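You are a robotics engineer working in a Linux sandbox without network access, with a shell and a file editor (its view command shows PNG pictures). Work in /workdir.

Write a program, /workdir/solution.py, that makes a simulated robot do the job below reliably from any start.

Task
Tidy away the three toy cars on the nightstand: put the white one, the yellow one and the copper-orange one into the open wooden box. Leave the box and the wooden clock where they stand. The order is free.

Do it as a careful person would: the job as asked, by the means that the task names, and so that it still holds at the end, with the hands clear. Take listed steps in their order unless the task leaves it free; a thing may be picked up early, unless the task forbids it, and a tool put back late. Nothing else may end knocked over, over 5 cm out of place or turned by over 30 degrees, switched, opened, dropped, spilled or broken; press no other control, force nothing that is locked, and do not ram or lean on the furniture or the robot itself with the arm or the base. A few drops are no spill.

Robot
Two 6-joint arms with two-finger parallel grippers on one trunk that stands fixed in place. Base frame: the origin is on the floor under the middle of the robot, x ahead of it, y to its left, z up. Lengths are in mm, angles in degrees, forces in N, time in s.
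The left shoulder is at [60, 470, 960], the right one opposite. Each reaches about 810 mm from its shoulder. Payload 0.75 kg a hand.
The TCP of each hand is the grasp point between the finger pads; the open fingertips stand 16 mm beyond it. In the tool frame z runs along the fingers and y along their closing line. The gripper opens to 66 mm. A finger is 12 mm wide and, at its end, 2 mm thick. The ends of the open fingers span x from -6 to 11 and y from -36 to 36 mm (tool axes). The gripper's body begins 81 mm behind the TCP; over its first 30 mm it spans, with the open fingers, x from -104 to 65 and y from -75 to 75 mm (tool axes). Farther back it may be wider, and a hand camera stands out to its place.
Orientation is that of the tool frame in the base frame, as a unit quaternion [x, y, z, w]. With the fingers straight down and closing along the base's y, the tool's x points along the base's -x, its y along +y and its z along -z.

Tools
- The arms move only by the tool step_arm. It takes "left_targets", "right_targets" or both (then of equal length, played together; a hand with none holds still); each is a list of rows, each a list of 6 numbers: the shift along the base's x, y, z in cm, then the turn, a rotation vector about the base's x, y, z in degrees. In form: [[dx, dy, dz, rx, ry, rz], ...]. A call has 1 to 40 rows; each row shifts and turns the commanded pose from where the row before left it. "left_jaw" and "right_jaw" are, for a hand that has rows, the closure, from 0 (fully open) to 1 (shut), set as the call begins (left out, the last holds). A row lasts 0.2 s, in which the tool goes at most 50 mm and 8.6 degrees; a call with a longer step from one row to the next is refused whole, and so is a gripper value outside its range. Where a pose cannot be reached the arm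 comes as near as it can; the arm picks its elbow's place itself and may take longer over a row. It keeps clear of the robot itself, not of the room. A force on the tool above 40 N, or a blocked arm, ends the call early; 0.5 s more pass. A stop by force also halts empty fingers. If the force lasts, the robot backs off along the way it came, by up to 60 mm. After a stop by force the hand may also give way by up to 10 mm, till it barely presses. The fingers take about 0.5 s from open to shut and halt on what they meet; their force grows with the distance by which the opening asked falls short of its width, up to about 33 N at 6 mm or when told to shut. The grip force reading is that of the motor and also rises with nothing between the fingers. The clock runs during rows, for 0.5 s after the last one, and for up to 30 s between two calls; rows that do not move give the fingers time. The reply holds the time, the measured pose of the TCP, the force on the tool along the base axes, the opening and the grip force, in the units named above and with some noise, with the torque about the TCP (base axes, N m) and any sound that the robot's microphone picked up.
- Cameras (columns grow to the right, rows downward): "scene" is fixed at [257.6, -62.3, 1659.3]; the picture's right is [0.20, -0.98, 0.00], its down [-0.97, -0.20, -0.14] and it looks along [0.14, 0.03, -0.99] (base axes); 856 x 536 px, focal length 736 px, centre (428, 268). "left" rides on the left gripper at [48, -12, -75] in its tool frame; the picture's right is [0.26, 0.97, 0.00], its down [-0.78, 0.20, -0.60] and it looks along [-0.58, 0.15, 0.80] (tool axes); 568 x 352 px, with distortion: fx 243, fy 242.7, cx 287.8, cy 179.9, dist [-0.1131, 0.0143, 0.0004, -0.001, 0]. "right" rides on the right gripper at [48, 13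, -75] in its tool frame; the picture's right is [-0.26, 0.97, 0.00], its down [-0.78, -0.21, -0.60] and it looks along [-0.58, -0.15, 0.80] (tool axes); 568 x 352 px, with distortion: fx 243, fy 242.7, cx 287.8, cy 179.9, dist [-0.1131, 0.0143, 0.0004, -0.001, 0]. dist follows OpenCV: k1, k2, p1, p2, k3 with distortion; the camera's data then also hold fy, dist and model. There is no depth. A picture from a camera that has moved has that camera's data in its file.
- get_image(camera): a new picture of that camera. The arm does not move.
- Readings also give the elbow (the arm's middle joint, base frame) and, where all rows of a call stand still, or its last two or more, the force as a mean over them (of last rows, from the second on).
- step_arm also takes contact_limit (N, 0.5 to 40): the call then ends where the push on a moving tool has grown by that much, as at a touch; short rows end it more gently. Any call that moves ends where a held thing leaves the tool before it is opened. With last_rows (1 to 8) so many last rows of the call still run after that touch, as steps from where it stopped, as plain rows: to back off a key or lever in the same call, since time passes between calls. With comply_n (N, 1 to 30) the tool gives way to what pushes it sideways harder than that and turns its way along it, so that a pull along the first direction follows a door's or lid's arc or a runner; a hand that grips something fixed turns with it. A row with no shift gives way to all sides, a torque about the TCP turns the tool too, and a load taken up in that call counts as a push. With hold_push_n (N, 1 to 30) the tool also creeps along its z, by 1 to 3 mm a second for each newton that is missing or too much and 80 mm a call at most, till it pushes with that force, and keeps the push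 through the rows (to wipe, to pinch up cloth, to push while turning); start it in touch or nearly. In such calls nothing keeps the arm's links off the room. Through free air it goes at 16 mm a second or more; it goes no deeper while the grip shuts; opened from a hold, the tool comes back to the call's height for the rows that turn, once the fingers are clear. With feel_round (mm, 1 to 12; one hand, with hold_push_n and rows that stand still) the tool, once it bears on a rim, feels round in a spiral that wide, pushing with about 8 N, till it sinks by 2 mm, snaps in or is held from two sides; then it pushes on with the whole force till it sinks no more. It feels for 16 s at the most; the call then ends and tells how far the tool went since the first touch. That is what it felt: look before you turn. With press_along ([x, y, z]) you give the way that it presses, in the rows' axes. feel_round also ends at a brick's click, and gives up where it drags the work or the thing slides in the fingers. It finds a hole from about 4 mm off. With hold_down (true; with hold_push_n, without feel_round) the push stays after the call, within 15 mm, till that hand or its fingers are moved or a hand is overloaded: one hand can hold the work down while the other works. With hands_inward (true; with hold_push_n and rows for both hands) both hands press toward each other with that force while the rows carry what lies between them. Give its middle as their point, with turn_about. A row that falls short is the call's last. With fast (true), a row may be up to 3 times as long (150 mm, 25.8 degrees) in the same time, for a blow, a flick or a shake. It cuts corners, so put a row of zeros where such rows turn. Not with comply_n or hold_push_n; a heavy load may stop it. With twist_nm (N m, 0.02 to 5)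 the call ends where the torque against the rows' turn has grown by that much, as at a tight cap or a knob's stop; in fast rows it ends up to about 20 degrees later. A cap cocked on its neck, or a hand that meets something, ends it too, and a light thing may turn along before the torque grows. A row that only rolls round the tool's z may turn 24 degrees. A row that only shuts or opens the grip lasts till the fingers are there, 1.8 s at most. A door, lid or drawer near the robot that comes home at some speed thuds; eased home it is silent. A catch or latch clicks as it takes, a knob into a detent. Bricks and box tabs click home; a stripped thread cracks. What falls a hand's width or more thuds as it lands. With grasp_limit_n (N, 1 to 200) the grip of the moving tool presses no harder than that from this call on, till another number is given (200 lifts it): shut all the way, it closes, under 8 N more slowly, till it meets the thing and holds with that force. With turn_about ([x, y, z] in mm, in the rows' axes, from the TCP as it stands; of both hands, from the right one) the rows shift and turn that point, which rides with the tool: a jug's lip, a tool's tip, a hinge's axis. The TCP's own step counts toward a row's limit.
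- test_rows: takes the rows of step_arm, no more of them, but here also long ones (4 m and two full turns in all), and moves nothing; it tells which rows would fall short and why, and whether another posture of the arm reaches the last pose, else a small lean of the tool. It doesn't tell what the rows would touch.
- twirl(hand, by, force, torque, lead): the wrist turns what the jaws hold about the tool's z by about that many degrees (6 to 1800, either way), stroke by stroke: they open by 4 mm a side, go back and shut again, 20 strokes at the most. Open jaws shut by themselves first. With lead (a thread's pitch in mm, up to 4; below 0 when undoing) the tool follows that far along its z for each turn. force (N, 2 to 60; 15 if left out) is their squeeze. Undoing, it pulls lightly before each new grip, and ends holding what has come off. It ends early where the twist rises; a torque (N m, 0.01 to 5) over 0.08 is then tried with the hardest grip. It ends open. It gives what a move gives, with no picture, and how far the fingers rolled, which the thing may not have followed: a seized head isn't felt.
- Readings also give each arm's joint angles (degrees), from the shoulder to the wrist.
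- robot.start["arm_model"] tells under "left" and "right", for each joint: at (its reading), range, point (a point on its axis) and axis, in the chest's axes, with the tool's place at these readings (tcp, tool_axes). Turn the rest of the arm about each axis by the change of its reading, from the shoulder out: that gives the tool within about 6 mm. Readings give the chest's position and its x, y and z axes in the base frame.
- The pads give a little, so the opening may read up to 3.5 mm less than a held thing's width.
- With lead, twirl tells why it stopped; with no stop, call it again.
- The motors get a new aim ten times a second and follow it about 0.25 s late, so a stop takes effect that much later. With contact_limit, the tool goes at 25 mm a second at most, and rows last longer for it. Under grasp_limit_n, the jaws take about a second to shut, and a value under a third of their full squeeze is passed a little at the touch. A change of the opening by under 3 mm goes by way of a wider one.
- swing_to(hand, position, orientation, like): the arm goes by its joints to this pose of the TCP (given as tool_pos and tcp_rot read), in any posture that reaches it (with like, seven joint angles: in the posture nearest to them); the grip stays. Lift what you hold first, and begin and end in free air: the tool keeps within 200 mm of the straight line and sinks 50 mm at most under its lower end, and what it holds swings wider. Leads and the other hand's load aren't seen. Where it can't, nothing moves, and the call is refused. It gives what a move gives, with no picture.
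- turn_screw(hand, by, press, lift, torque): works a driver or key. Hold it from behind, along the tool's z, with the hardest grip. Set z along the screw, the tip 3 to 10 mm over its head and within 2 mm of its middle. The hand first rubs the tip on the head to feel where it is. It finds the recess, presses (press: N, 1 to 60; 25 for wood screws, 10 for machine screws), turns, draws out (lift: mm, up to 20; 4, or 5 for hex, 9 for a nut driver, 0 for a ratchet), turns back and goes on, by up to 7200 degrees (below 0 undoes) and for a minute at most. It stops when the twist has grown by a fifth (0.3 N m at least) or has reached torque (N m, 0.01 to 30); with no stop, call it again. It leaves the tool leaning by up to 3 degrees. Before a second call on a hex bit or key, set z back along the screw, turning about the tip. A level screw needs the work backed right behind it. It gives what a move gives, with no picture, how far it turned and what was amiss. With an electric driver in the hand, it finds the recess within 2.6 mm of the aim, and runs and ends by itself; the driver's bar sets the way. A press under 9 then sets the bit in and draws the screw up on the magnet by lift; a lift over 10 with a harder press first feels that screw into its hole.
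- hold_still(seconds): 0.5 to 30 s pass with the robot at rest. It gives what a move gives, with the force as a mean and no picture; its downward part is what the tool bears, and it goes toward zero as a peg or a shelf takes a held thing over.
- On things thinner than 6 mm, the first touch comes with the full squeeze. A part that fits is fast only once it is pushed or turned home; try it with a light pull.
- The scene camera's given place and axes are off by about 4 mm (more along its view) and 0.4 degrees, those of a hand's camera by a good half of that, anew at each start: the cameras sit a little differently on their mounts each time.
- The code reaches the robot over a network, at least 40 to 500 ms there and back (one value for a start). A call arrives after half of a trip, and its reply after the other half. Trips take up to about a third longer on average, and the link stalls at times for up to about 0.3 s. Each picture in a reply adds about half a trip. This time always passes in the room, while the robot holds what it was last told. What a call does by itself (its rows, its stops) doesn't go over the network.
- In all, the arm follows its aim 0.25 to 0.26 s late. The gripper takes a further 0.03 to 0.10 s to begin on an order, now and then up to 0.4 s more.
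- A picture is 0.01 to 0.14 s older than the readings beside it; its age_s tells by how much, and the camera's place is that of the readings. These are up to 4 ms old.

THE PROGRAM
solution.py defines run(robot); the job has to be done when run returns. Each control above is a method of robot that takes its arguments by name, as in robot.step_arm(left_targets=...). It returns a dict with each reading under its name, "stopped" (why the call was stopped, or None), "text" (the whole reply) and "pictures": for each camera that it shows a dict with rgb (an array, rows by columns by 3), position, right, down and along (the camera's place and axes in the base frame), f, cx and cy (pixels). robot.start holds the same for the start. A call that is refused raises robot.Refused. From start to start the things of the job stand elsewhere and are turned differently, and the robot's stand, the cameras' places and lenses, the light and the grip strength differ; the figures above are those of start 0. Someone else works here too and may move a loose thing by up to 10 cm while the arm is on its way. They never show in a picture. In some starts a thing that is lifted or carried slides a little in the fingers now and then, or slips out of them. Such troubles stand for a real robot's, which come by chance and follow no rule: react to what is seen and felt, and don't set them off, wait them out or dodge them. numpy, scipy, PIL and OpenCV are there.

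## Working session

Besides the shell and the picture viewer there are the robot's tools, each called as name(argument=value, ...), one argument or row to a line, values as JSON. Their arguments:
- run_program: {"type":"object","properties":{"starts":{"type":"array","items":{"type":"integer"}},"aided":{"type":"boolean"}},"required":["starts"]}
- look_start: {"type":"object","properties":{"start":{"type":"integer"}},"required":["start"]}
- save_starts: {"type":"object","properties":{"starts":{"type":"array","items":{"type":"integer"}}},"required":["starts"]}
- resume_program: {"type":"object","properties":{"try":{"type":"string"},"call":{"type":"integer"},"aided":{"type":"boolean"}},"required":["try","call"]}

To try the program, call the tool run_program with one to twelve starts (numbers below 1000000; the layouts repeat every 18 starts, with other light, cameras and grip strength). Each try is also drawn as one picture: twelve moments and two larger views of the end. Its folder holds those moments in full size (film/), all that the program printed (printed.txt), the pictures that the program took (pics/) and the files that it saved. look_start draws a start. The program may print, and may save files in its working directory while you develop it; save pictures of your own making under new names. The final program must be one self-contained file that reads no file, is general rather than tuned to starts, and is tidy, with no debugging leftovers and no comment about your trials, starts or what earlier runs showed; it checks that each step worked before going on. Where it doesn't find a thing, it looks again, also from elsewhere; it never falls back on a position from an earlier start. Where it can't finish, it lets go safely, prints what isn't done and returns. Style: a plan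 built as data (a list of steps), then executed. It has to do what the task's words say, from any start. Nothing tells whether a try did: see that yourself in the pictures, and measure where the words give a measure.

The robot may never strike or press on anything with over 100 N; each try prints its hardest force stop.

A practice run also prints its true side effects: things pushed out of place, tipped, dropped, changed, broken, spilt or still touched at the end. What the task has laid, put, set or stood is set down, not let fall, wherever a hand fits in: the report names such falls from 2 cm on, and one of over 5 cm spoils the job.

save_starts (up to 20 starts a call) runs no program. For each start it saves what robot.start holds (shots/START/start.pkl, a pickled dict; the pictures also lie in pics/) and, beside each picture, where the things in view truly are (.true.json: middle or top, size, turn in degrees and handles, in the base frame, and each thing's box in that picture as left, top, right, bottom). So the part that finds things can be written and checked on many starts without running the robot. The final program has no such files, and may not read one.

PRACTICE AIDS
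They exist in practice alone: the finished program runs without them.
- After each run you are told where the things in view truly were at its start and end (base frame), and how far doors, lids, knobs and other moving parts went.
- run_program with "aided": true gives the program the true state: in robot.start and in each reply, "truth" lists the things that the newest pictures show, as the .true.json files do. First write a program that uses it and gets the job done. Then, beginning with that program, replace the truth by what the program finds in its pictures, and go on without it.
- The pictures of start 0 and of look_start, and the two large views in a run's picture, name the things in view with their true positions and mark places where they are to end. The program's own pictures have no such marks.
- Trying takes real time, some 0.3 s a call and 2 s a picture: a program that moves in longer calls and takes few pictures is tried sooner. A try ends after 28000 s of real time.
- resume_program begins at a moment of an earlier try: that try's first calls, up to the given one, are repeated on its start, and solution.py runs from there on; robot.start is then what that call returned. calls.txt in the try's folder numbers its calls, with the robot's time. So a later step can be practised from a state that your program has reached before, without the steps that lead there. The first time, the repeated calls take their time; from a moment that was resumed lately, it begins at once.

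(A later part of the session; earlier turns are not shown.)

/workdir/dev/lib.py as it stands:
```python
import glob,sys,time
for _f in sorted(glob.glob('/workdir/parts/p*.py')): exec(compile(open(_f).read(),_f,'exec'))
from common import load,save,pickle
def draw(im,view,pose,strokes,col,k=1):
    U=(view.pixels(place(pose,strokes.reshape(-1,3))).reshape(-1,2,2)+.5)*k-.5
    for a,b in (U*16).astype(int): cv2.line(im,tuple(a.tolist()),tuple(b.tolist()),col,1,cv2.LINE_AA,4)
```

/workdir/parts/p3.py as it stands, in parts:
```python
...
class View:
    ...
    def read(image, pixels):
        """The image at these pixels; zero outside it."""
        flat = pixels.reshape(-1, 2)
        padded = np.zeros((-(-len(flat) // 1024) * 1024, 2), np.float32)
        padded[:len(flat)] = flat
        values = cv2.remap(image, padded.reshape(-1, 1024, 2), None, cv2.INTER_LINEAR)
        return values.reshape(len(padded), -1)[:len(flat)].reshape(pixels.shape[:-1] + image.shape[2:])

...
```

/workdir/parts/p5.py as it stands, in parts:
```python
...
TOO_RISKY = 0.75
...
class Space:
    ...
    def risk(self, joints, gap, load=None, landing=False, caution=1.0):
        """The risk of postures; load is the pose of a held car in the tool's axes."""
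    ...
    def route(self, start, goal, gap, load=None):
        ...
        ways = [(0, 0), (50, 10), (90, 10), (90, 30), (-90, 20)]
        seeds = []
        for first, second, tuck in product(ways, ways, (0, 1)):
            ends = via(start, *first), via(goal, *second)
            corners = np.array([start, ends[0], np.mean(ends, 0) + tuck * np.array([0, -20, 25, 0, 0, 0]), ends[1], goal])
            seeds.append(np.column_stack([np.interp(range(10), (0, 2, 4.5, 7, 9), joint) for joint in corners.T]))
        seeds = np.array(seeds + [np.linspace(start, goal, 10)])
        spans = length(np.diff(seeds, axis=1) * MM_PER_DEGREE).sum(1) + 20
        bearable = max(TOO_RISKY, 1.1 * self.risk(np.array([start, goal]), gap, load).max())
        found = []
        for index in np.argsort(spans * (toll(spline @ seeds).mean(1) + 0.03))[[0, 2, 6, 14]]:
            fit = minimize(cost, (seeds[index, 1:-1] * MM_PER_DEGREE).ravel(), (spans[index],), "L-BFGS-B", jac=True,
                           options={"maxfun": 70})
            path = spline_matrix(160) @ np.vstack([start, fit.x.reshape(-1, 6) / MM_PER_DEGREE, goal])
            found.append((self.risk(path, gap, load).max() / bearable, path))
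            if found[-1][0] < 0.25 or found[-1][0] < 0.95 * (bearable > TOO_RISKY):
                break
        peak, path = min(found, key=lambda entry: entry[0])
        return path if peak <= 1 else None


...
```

View /workdir/dev/z.png

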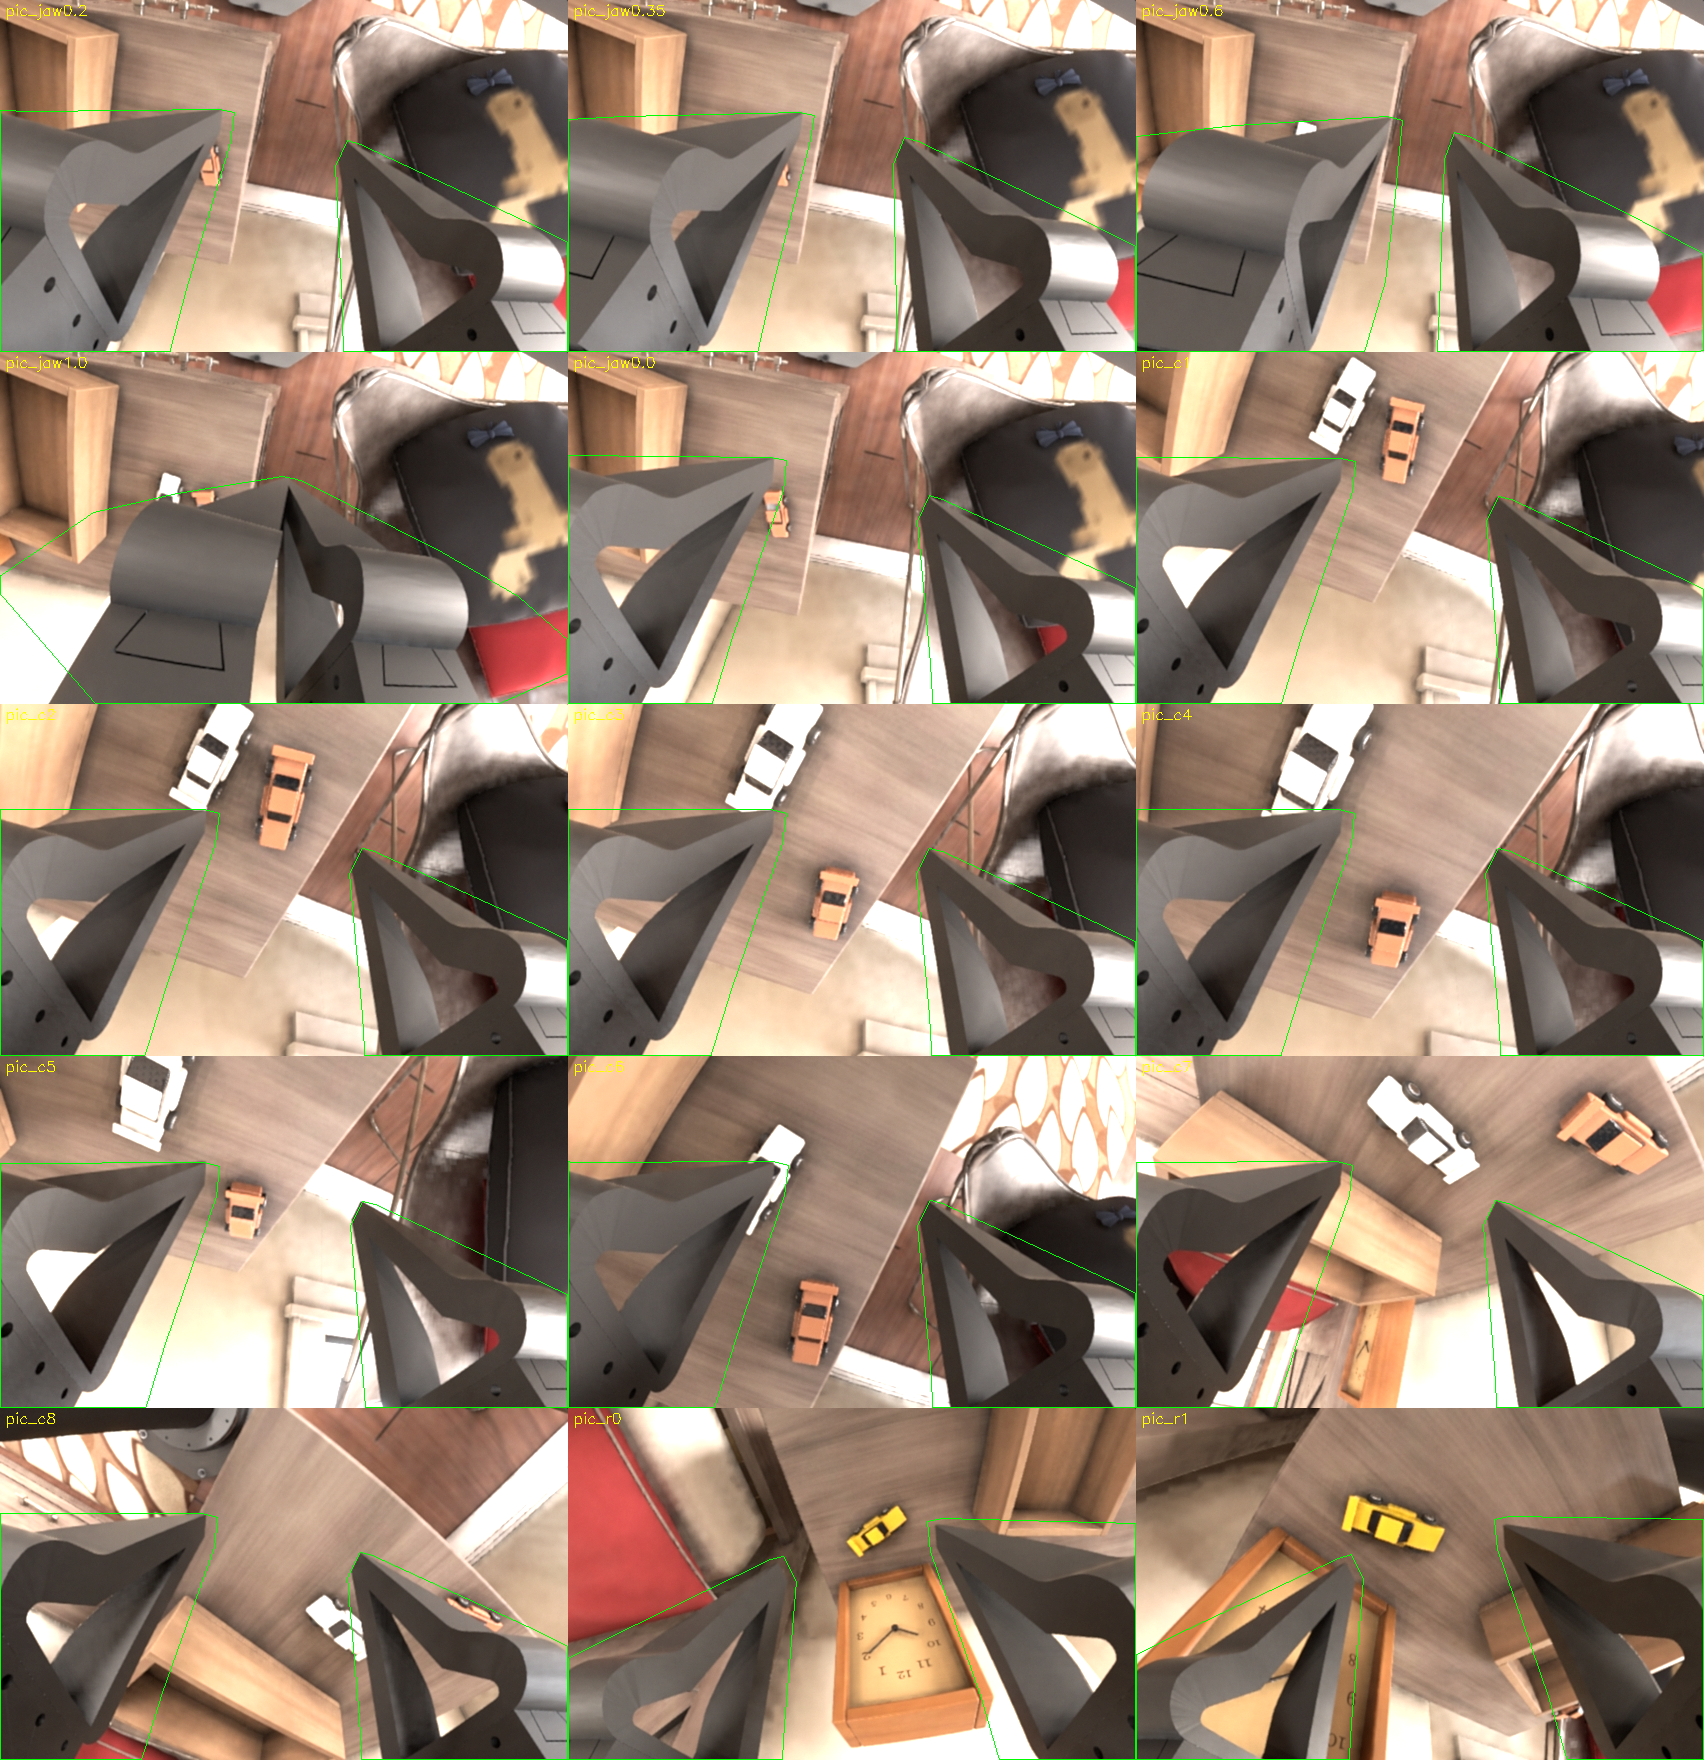

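```bash
cd /workdir; python - <<'EOF'
p='/workdir/parts/p5.py'; s=open(p).read()
s=s.replace('''        bearable = max(TOO_RISKY, 1.1 * self.risk(np.array([start, goal]), gap, load).max())
''','''        least = 1.1 * self.risk(np.array([start, goal]), gap, load).max()
''')
s=s.replace('''            found.append((self.risk(path, gap, load).max() / bearable, path))
            if found[-1][0] < 0.25 or found[-1][0] < 0.95 * (bearable > TOO_RISKY):
                break
        peak, path = min(found, key=lambda entry: entry[0])
        return path if peak <= 1 else None
''','''            found.append((self.risk(path, gap, load).max(), path))
            if found[-1][0] < max(0.25, least):
                break
        peak, path = min(found, key=lambda entry: entry[0])
        return path if peak < max(TOO_RISKY, least) else None
''')
open(p,'w').write(s)
EOF
cd dev; export OMP_NUM_THREADS=1 OPENBLAS_NUM_THREADS=1; time python tplan.py -r > out/plan.txt; grep -v -E '^      (go|back|grip)' out/plan.txt | cut -c1-150 | sed -e 's/tilt.roll.skew//' -e 's/ desk *[0-9]*//' -e 's/ wall *[0-9]*//' -e 's/ arm *[0-9]*//' -e 's/ t [0-9. ]*$//' | awk '/^===/{print;next} /^  c/{printf "%s",$0;next} /rest/{gsub(/ +/," ");printf " |%s",$0;next} {gsub(/ +/," ");print " |"$0}' | cut -c1-230
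```

```text
=== 0
  c2 [ 486. -292.] right BOX cost 0.33 floor 0.32  [-20.   0.   0.] -> [-20.] at [0. 0.] yaw 0 | rest lamp 39 box 12 clk 142 car 93 room 16.1 | carrylamp 34 box 21 clk 75 car 94 room 17.9 len 300 zmax 817 peak 0.28
  c0 [396.  11.] right BOX cost 0.52 floor 0.37  [-10.   6.  -8.] -> [-10.] at [10. 54.] yaw 45 | rest lamp 34 box 13 clk 167 car 10 room 20.6 | carrylamp 33 box 15 clk 165 car 11 room 7.0 len 304 zmax 826 peak 0.32
  c1 [485.  61.] left relay cost 0.64 floor 0.37  [10.  0.  0.] -> [10.] at [415.  14.] yaw -80 | rest lamp 105 box 23 clk 282 car 57 room 5.4 | carrylamp 84 box 34 clk 264 car 70 room 7.6 len 166 zmax 775 peak 0.28
  c1 [415.  14.] right BOX cost 0.44 floor 0.37  [-20.   0.   0.] -> [-20.] at [ 10. -54.] yaw -15 | rest lamp 21 box 8 clk 102 car 7 room 17.6 | carrylamp 22 box 14 clk 102 car 10 room 6.4 len 351 zmax 827 peak 0.41
=== 1
  c0 [353. -10.] right BOX cost 0.27 floor 0.24  [0. 0. 0.] -> [0.] at [-10.   0.] yaw -15 | rest lamp 25 box 14 clk 165 car 154 room 20.5 | carrylamp 24 box 14 clk 165 car 45 room 11.2 len 317 zmax 817 peak 0.41
  c2 [ 337. -470.] right BOX cost 0.39 floor 0.39  [-10.   0.   0.] -> [-10.] at [ -0. -54.] yaw -30 | rest lamp 41 box 9 clk 162 car 4 room 9.9 | carrylamp 42 box 19 clk 116 car 16 room 4.1 len 326 zmax 815 peak 0.29
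  c1 [444.   5.] left relay cost 0.59 floor 0.34  [20.  0.  0.] -> [20.] at [340. -36.] yaw 60 | rest lamp 139 box 24 clk 333 car 124 room 10.6 | carrylamp 86 box 24 clk 295 car 124 room 10.8 len 187 zmax 779 peak 0.27
  c1 [340. -36.] right BOX cost 0.35 floor 0.34  [10.  0.  0.] -> [10.] at [10. 54.] yaw 60 | rest lamp 27 box 11 clk 209 car 7 room 14.2 | carrylamp 27 box 14 clk 209 car 8 room 7.9 len 325 zmax 835 peak 0.39
=== 2
  c2 [ 356. -424.] right BOX cost 0.32 floor 0.32  [10.  0.  0.] -> [10.] at [0. 0.] yaw -15 | rest lamp 26 box 17 clk 100 car 124 room 19.7 | carrylamp 27 box 22 clk 84 car 125 room 9.2 len 354 zmax 826 peak 0.37
  c1 [411.   5.] right BOX cost 0.45 floor 0.42  [30.  0.  0.] -> [30.] at [20. 54.] yaw 60 | rest lamp 26 box 9 clk 97 car 7 room 17.6 | carrylamp 26 box 14 clk 97 car 7 room 15.6 len 318 zmax 815 peak 0.36
  c0 [353.  71.] right BOX cost 0.39 floor 0.30  [20.  0.  8.] -> [10.] at [-10. -54.] yaw 45 | rest lamp 32 box 13 clk 131 car 7 room 27.5 | carrylamp 31 box 14 clk 131 car 10 room 5.9 len 389 zmax 822 peak 0.40
=== 3
  c2 [ 472. -368.] right BOX cost 0.60 floor 0.37  [-20.   0.  15.] -> [-20.] at [0. 0.] yaw 0 | rest lamp 45 box 12 clk 123 car 102 room 7.5 | carrylamp 41 box 18 clk 21 car 103 room 7.0 len 412 zmax 819 peak 0.28
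  c1 [430.  48.] left relay cost 0.76 floor 0.41  [10.  6.  0.] -> [10.] at [340.  14.] yaw -38 | rest lamp 101 box 22 clk 300 car 19 room 8.6 | carrylamp 73 box 36 clk 273 car 19 room 7.3 len 161 zmax 777 peak 0.28
  c1 [340.  14.] right BOX cost 0.43 floor 0.41  [10.  0.  0.] -> [10.] at [-0. 54.] yaw -30 | rest lamp 14 box 9 clk 91 car 8 room 18.3 | carryNONE
  c0 [420.  -7.] right BOX cost 0.35 floor 0.27  [20.  0. -0.] -> [10.] at [-10. -54.] yaw 45 | rest lamp 35 box 13 clk 185 car 10 room 23.1 | carrylamp 32 box 16 clk 185 car 13 room 7.9 len 336 zmax 830 peak 0.39
=== 4
  c2 [ 361. -384.] right BOX cost 0.40 floor 0.39  [-20.   0.   0.] -> [-20.] at [0. 0.] yaw 0 | rest lamp 34 box 12 clk 70 car 186 room 20.6 | carrylamp 34 box 23 clk 61 car 181 room 18.7 len 329 zmax 827 peak 0.29
  c0 [314. -33.] right BOX cost 0.42 floor 0.37  [10.  0. -0.] -> [10.] at [ 0. 54.] yaw 15 | rest lamp 14 box 6 clk 126 car 8 room 23.6 | carrylamp 15 box 18 clk 126 car 20 room 4.5 len 460 zmax 812 peak 0.54
  c1 [492.  70.] left relay cost 0.55 floor 0.36  [-10.   0.   0.] -> [-10.] at [390. -11.] yaw 79 | rest lamp 85 box 64 clk 331 car 121 room 5.9 | carrylamp 67 box 74 clk 314 car 129 room 6.3 len 216 zmax 775 peak 0.28
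  c1 [390. -11.] right BOX cost 0.38 floor 0.36  [-20.   0.   0.] -> [-20.] at [ 10. -54.] yaw -15 | rest lamp 28 box 8 clk 51 car 7 room 15.2 | carrylamp 29 box 14 clk 41 car 8 room 7.5 len 576 zmax 821 peak 0.33
=== 5
  c2 [ 437. -394.] right BOX cost 0.46 floor 0.40  [-10.   0.   0.] -> [-20.] at [10.  0.] yaw -15 | rest lamp 20 box 13 clk 128 car 117 room 12.6 | carrylamp 21 box 14 clk 88 car 119 room 7.5 len 394 zmax 823 peak 0.45
  c0 [300.  39.] right BOX cost 0.47 floor 0.43  [10.  0.  0.] -> [10.] at [10. 54.] yaw 30 | rest lamp 23 box 9 clk 182 car 8 room 25.2 | carrylamp 23 box 13 clk 182 car 9 room 14.1 len 369 zmax 830 peak 0.45
  c1 [466.  46.] left relay cost 0.63 floor 0.43  [10.  0.  0.] -> [10.] at [390.  14.] yaw 85 | rest lamp 93 box 35 clk 277 car 71 room 8.5 | carrylamp 74 box 50 clk 240 car 82 room 9.6 len 171 zmax 775 peak 0.28
  c1 [390.  14.] right BOX cost 0.46 floor 0.43  [30.  0.  0.] -> [30.] at [-10. -54.] yaw 75 | rest lamp 15 box 12 clk 122 car 6 room 19.7 | carrylamp 17 box 12 clk 122 car 8 room 4.9 len 291 zmax 810 peak 0.49
=== 6
  c0 [393.   9.] right BOX cost 0.27 floor 0.23  [10.  0.  0.] -> [10.] at [0. 0.] yaw 15 | rest lamp 28 box 17 clk 173 car 145 room 17.2 | carrylamp 29 box 21 clk 173 car 71 room 5.6 len 299 zmax 826 peak 0.34
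  c1 [516.  77.] left relay cost 0.90 floor 0.69  [20.  0.  0.] -> [20.] at [415.  14.] yaw 76 | rest lamp 129 box 30 clk 303 car 74 room 8.4 | carrylamp 94 box 43 clk 287 car 86 room 10.7 len 190 zmax 778 peak 0.27
  c1 [415.  14.] right BOX cost 0.72 floor 0.69  [-20.   0.   0.] -> [-20.] at [ 10. -54.] yaw -15 | rest lamp 14 box 8 clk 136 car 7 room 16.5 | carrylamp 15 box 14 clk 135 car 3 room 5.5 len 393 zmax 827 peak 0.52
  c2 [ 574. -287.] right BOX cost 1.24 floor 0.69  [-10.  -6.  30.] -> [-10.] at [-10.  45.] yaw 45 | rest lamp 68 box 9 clk 231 car 5 room 25.5 | carrylamp 43 box 19 clk 16 car 8 room 16.9 len 522 zmax 818 peak 0.30
=== 7
  c0 [354. -84.] right BOX cost 1.09 floor 1.06  [-30.   0.   0.] -> [-30.] at [ 10. -54.] yaw 0 | rest lamp 6 box 2 clk 88 car 81 room 18.2 | carrylamp 8 box 13 clk 88 car 83 room 6.8 len 381 zmax 834 peak 0.77
  c2 [ 521. -307.] right BOX cost 1.20 floor 1.00  [40.  0. 22.] -> [40.] at [-20.   9.] yaw -60 | rest lamp 37 box 8 clk 38 car 7 room 7.8 | carrylamp 36 box 8 clk 32 car 16 room 5.0 len 402 zmax 811 peak 0.47
  c1 [518.  57.] left relay cost 1.41 floor 1.19  [20.  0.  0.] -> [20.] at [390. -36.] yaw -4 | rest lamp 99 box 38 clk 246 car 60 room 6.0 | carrylamp 76 box 36 clk 246 car 60 room 8.2 len 289 zmax 796 peak 0.27
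  c1 [390. -36.] right BOX cost 1.24 floor 1.19  [40.  0.  0.] -> [40.] at [20. 54.] yaw 75 | rest lamp 21 box 5 clk 86 car 1 room 4.8 | carrylamp 18 box 12 clk 36 car 7 room 5.6 len 801 zmax 817 peak 0.45
=== 8
  c2 [ 478. -415.] right BOX cost 0.57 floor 0.56  [-10.   0.   0.] -> [-10.] at [ 0. 54.] yaw 15 | rest lamp 23 box 6 clk 106 car 196 room 26.4 | carrylamp 23 box 17 clk 60 car 197 room 16.1 len 388 zmax 828 peak 0.42
  c0 [319.  64.] right BOX cost 0.81 floor 0.65  [10.  6.  0.] -> [20.] at [10. -0.] yaw -30 | rest lamp 18 box 7 clk 100 car 8 room 16.5 | carrylamp 19 box 17 clk 100 car 6 room 3.8 len 404 zmax 810 peak 0.47
  c1 [561.  46.] left relay cost 0.87 floor 0.43  [ 40.  -6. -15.] -> [40.] at [415. -11.] yaw 64 | rest lamp 120 box 37 clk 274 car 70 room 4.9 | carrylamp 87 box 42 clk 237 car 80 room 5.2 len 202 zmax 772 peak 0.27
  c1 [415. -11.] right BOX cost 0.45 floor 0.43  [30.  0.  0.] -> [30.] at [-10. -54.] yaw 75 | rest lamp 15 box 12 clk 112 car 7 room 5.6 | carrylamp 16 box 12 clk 112 car 6 room 6.8 len 295 zmax 817 peak 0.50
=== 9
  c0 [254. 357.] left BOX cost 1.10 floor 1.04  [-20.   0.   0.] -> [-20.] at [-0. 36.] yaw -90 | rest lamp 26 box 16 clk 189 car 148 room 13.5 | carrylamp 27 box 26 clk 189 car 57 room 5.6 len 407 zmax 825 peak 0.35
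  c1 [412. 409.] left BOX cost 1.85 floor 1.60  [30.  0. -8.] -> [40.] at [ 20. -54.] yaw -60 | rest lamp 15 box 8 clk 118 car 12 room 16.3 | carrylamp 15 box 6 clk 118 car 12 room 4.5 len 385 zmax 812 peak 0.68
  c2 [588.  70.] left BOX cost 7.30 floor 5.17  [ 40.  -6. -30.] -> [40.] at [-30. -63.] yaw 75 | rest lamp 6 box -5 clk 94 car -1 room 9.0 | carrylamp 9 box 3 clk 15 car 4 room 5.1 len 388 zmax 832 peak 1.66
=== 10
  c0 [329.  24.] right BOX cost 0.10 floor 0.08  [0. 0. 0.] -> [0.] at [0. 0.] yaw 0 | rest lamp 46 box 23 clk 133 car 111 room 20.6 | carrylamp 45 box 21 clk 133 car 64 room 7.3 len 343 zmax 824 peak 0.30
  c2 [ 479. -284.] right BOX cost 0.55 floor 0.30  [10.  0. -7.] -> [10.] at [ 10. -54.] yaw -45 | rest lamp 66 box 13 clk 114 car 10 room 17.1 | carrylamp 64 box 18 clk 21 car 11 room 15.6 len 396 zmax 819 peak 0.28
  c1 [457.  41.] left relay cost 0.48 floor 0.30  [10.  0.  0.] -> [10.] at [365.  14.] yaw -20 | rest lamp 111 box 43 clk 292 car 143 room 12.6 | carrylamp 87 box 56 clk 282 car 153 room 10.1 len 183 zmax 773 peak 0.28
  c1 [365.  14.] right BOX cost 0.31 floor 0.30  [10.  0.  0.] -> [10.] at [10. 54.] yaw 30 | rest lamp 48 box 9 clk 184 car 8 room 12.9 | carrylamp 49 box 16 clk 184 car 15 room 6.2 len 298 zmax 823 peak 0.29
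=== 11
  c0 [304.   5.] right BOX cost 0.07 floor 0.05  [-10.   0.   0.] -> [-10.] at [0. 0.] yaw 0 | rest lamp 48 box 23 clk 76 car 77 room 14.4 | carrylamp 49 box 23 clk 76 car 88 room 5.4 len 403 zmax 816 peak 0.28
  c1 [464.  31.] left relay cost 0.49 floor 0.23  [10.  6.  0.] -> [10.] at [364.  10.] yaw 79 | rest lamp 111 box 91 clk 287 car 158 room 12.2 | carrylamp 81 box 100 clk 250 car 162 room 5.7 len 229 zmax 774 peak 0.28
  c1 [364.  10.] right BOX cost 0.23 floor 0.23  [10.  0.  0.] -> [10.] at [ 10. -54.] yaw -45 | rest lamp 30 box 13 clk 43 car 10 room 15.3 | carrylamp 32 box 18 clk 43 car 6 room 6.7 len 412 zmax 813 peak 0.34
  c2 [ 472. -346.] right BOX cost 0.72 floor 0.23  [-20.  -6.  22.] -> [-10.] at [10. 54.] yaw 45 | rest lamp 47 box 13 clk 97 car 10 room 20.3 | carrylamp 48 box 11 clk 22 car 13 room 6.1 len 333 zmax 825 peak 0.36
=== 12
  c2 [ 464. -313.] right BOX cost 1.04 floor 1.01  [-30.   0.   0.] -> [-30.] at [10. 45.] yaw 0 | rest lamp 17 box 10 clk 161 car 66 room 6.7 | carrylamp 18 box 13 clk 88 car 68 room 3.6 len 488 zmax 811 peak 0.45
  c0 [390.  80.] right BOX cost 1.56 floor 0.98  [30.  6. 22.] -> [30.] at [20. -9.] yaw -60 | rest lamp 15 box 9 clk 171 car 5 room 11.6 | carrylamp 16 box 14 clk 171 car 6 room 3.3 len 303 zmax 830 peak 0.49
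  c1 [492.  51.] right BOX cost 9.31 floor 1.18  [40.  6. 30.] -> [40.] at [-20. -54.] yaw 75 | rest lamp 34 box 5 clk 131 car 1 room 6.4 | carrylamp 22 box -2 clk 131 car 12 room 5.3 len 466 zmax 825 peak 1.83
=== 13
  c2 [ 479. -428.] right BOX cost 1.05 floor 1.00  [20.  0.  0.] -> [20.] at [-10. -45.] yaw -15 | rest lamp 14 box 6 clk 171 car 44 room 13.3 | carrylamp 15 box 14 clk 61 car 47 room 2.9 len 474 zmax 807 peak 0.62
  c0 [327.  43.] right relay cost 1.30 floor 1.02  [ 0.  6. -0.] -> [0.] at [ 390. -336.] yaw 14 | rest lamp 107 box 121 clk 119 car 172 room 13.2 | carrylamp 63 box 23 clk 119 car 56 room 5.1 len 602 zmax 829 peak 0.29
  c0 [ 390. -336.] right BOX cost 1.07 floor 1.02  [40.  0.  0.] -> [40.] at [20.  9.] yaw 60 | rest lamp 47 box 8 clk 166 car 7 room 6.4 | carrylamp 48 box 8 clk 99 car 11 room 4.2 len 540 zmax 810 peak 0.47
  c1 [432.  40.] right relay cost 3.06 floor 1.18  [-10.  12. -30.] -> [-10.] at [ 415. -311.] yaw -6 | rest lamp 104 box 114 clk 97 car 152 room 11.4 | carrylamp 25 box 17 clk 97 car 42 room 3.5 len 689 zmax 832 peak 0.28
  c1 [ 415. -311.] right BOX cost 1.23 floor 1.18  [40.  0.  0.] -> [40.] at [-20.  54.] yaw -75 | rest lamp 26 box 5 clk 159 car 1 room 11.9 | carrylamp 27 box 12 clk 105 car 10 room 12.9 len 544 zmax 817 peak 0.40
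=== 14
  c2 [ 482. -426.] right BOX cost 0.32 floor 0.27  [-10.   0.   8.] -> [-10.] at [0. 0.] yaw -15 | rest lamp 48 box 17 clk 155 car 115 room 27.0 | carrylamp 49 box 24 clk 53 car 127 room 5.1 len 339 zmax 830 peak 0.28
  c1 [ 514. -141.] right BOX cost 0.82 floor 0.50  [40.  0.  0.] -> [30.] at [-10. -54.] yaw 75 | rest lamp 91 box 12 clk 208 car 4 room 7.6 | carrylamp 29 box 12 clk 179 car 8 room 7.5 len 548 zmax 836 peak 0.35
  c0 [486.  -4.] left relay cost 0.56 floor 0.31  [30.  0.  8.] -> [30.] at [365. -11.] yaw -29 | rest lamp 124 box 57 clk 354 car 91 room 13.9 | carrylamp 84 box 63 clk 304 car 101 room 6.0 len 222 zmax 776 peak 0.27
  c0 [365. -11.] right BOX cost 0.33 floor 0.31  [10.  0.  0.] -> [10.] at [ 0. 54.] yaw -45 | rest lamp 97 box 11 clk 166 car 6 room 10.1 | carrylamp 53 box 18 clk 166 car 9 room 8.6 len 390 zmax 815 peak 0.28multiprocessing.pool.RemoteTraceback: 
"""
Traceback (most recent call last):
  File "/workdir/dev/tplan.py", line 27, in one
    mv=[best_move(n,h,G[n,h],inb[h],True) for n,h in G]; m=min(mv,key=lambda m:m.cost); t2=time.time()
        ~~~~~~~~~^^^^^^^^^^^^^^^^^^^^^^^^
  File "/workdir/parts/p5.py", line 220, in best_move
    totals = grip_costs.min(1)[:, None] + PITCH_COST + rest_costs.min(1)
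                                                       ~~~~~~~~~~~~~~^^^
ValueError: zero-size array to reduction operation minimum which has no identity
"""

The above exception was the direct cause of the following exception:

Traceback (most recent call last):
  File "/workdir/dev/tplan.py", line 50, in <module>
    for o in Pool(2).imap(one,[int(a) for a in sys.argv[1:] if a!='-r'] or range(18)): print(o,flush=True)
             ~~~~~~~~~~~~^^^^^^^^^^^^^^^^^^^^^^^^^^^^^^^^^^^^^^^^^^^^^^^^^^^^^^^^^^^^
ValueError: zero-size array to reduction operation minimum which has no identity

real	3m31.369s
user	6m46.105s
sys	0m5.233s
```

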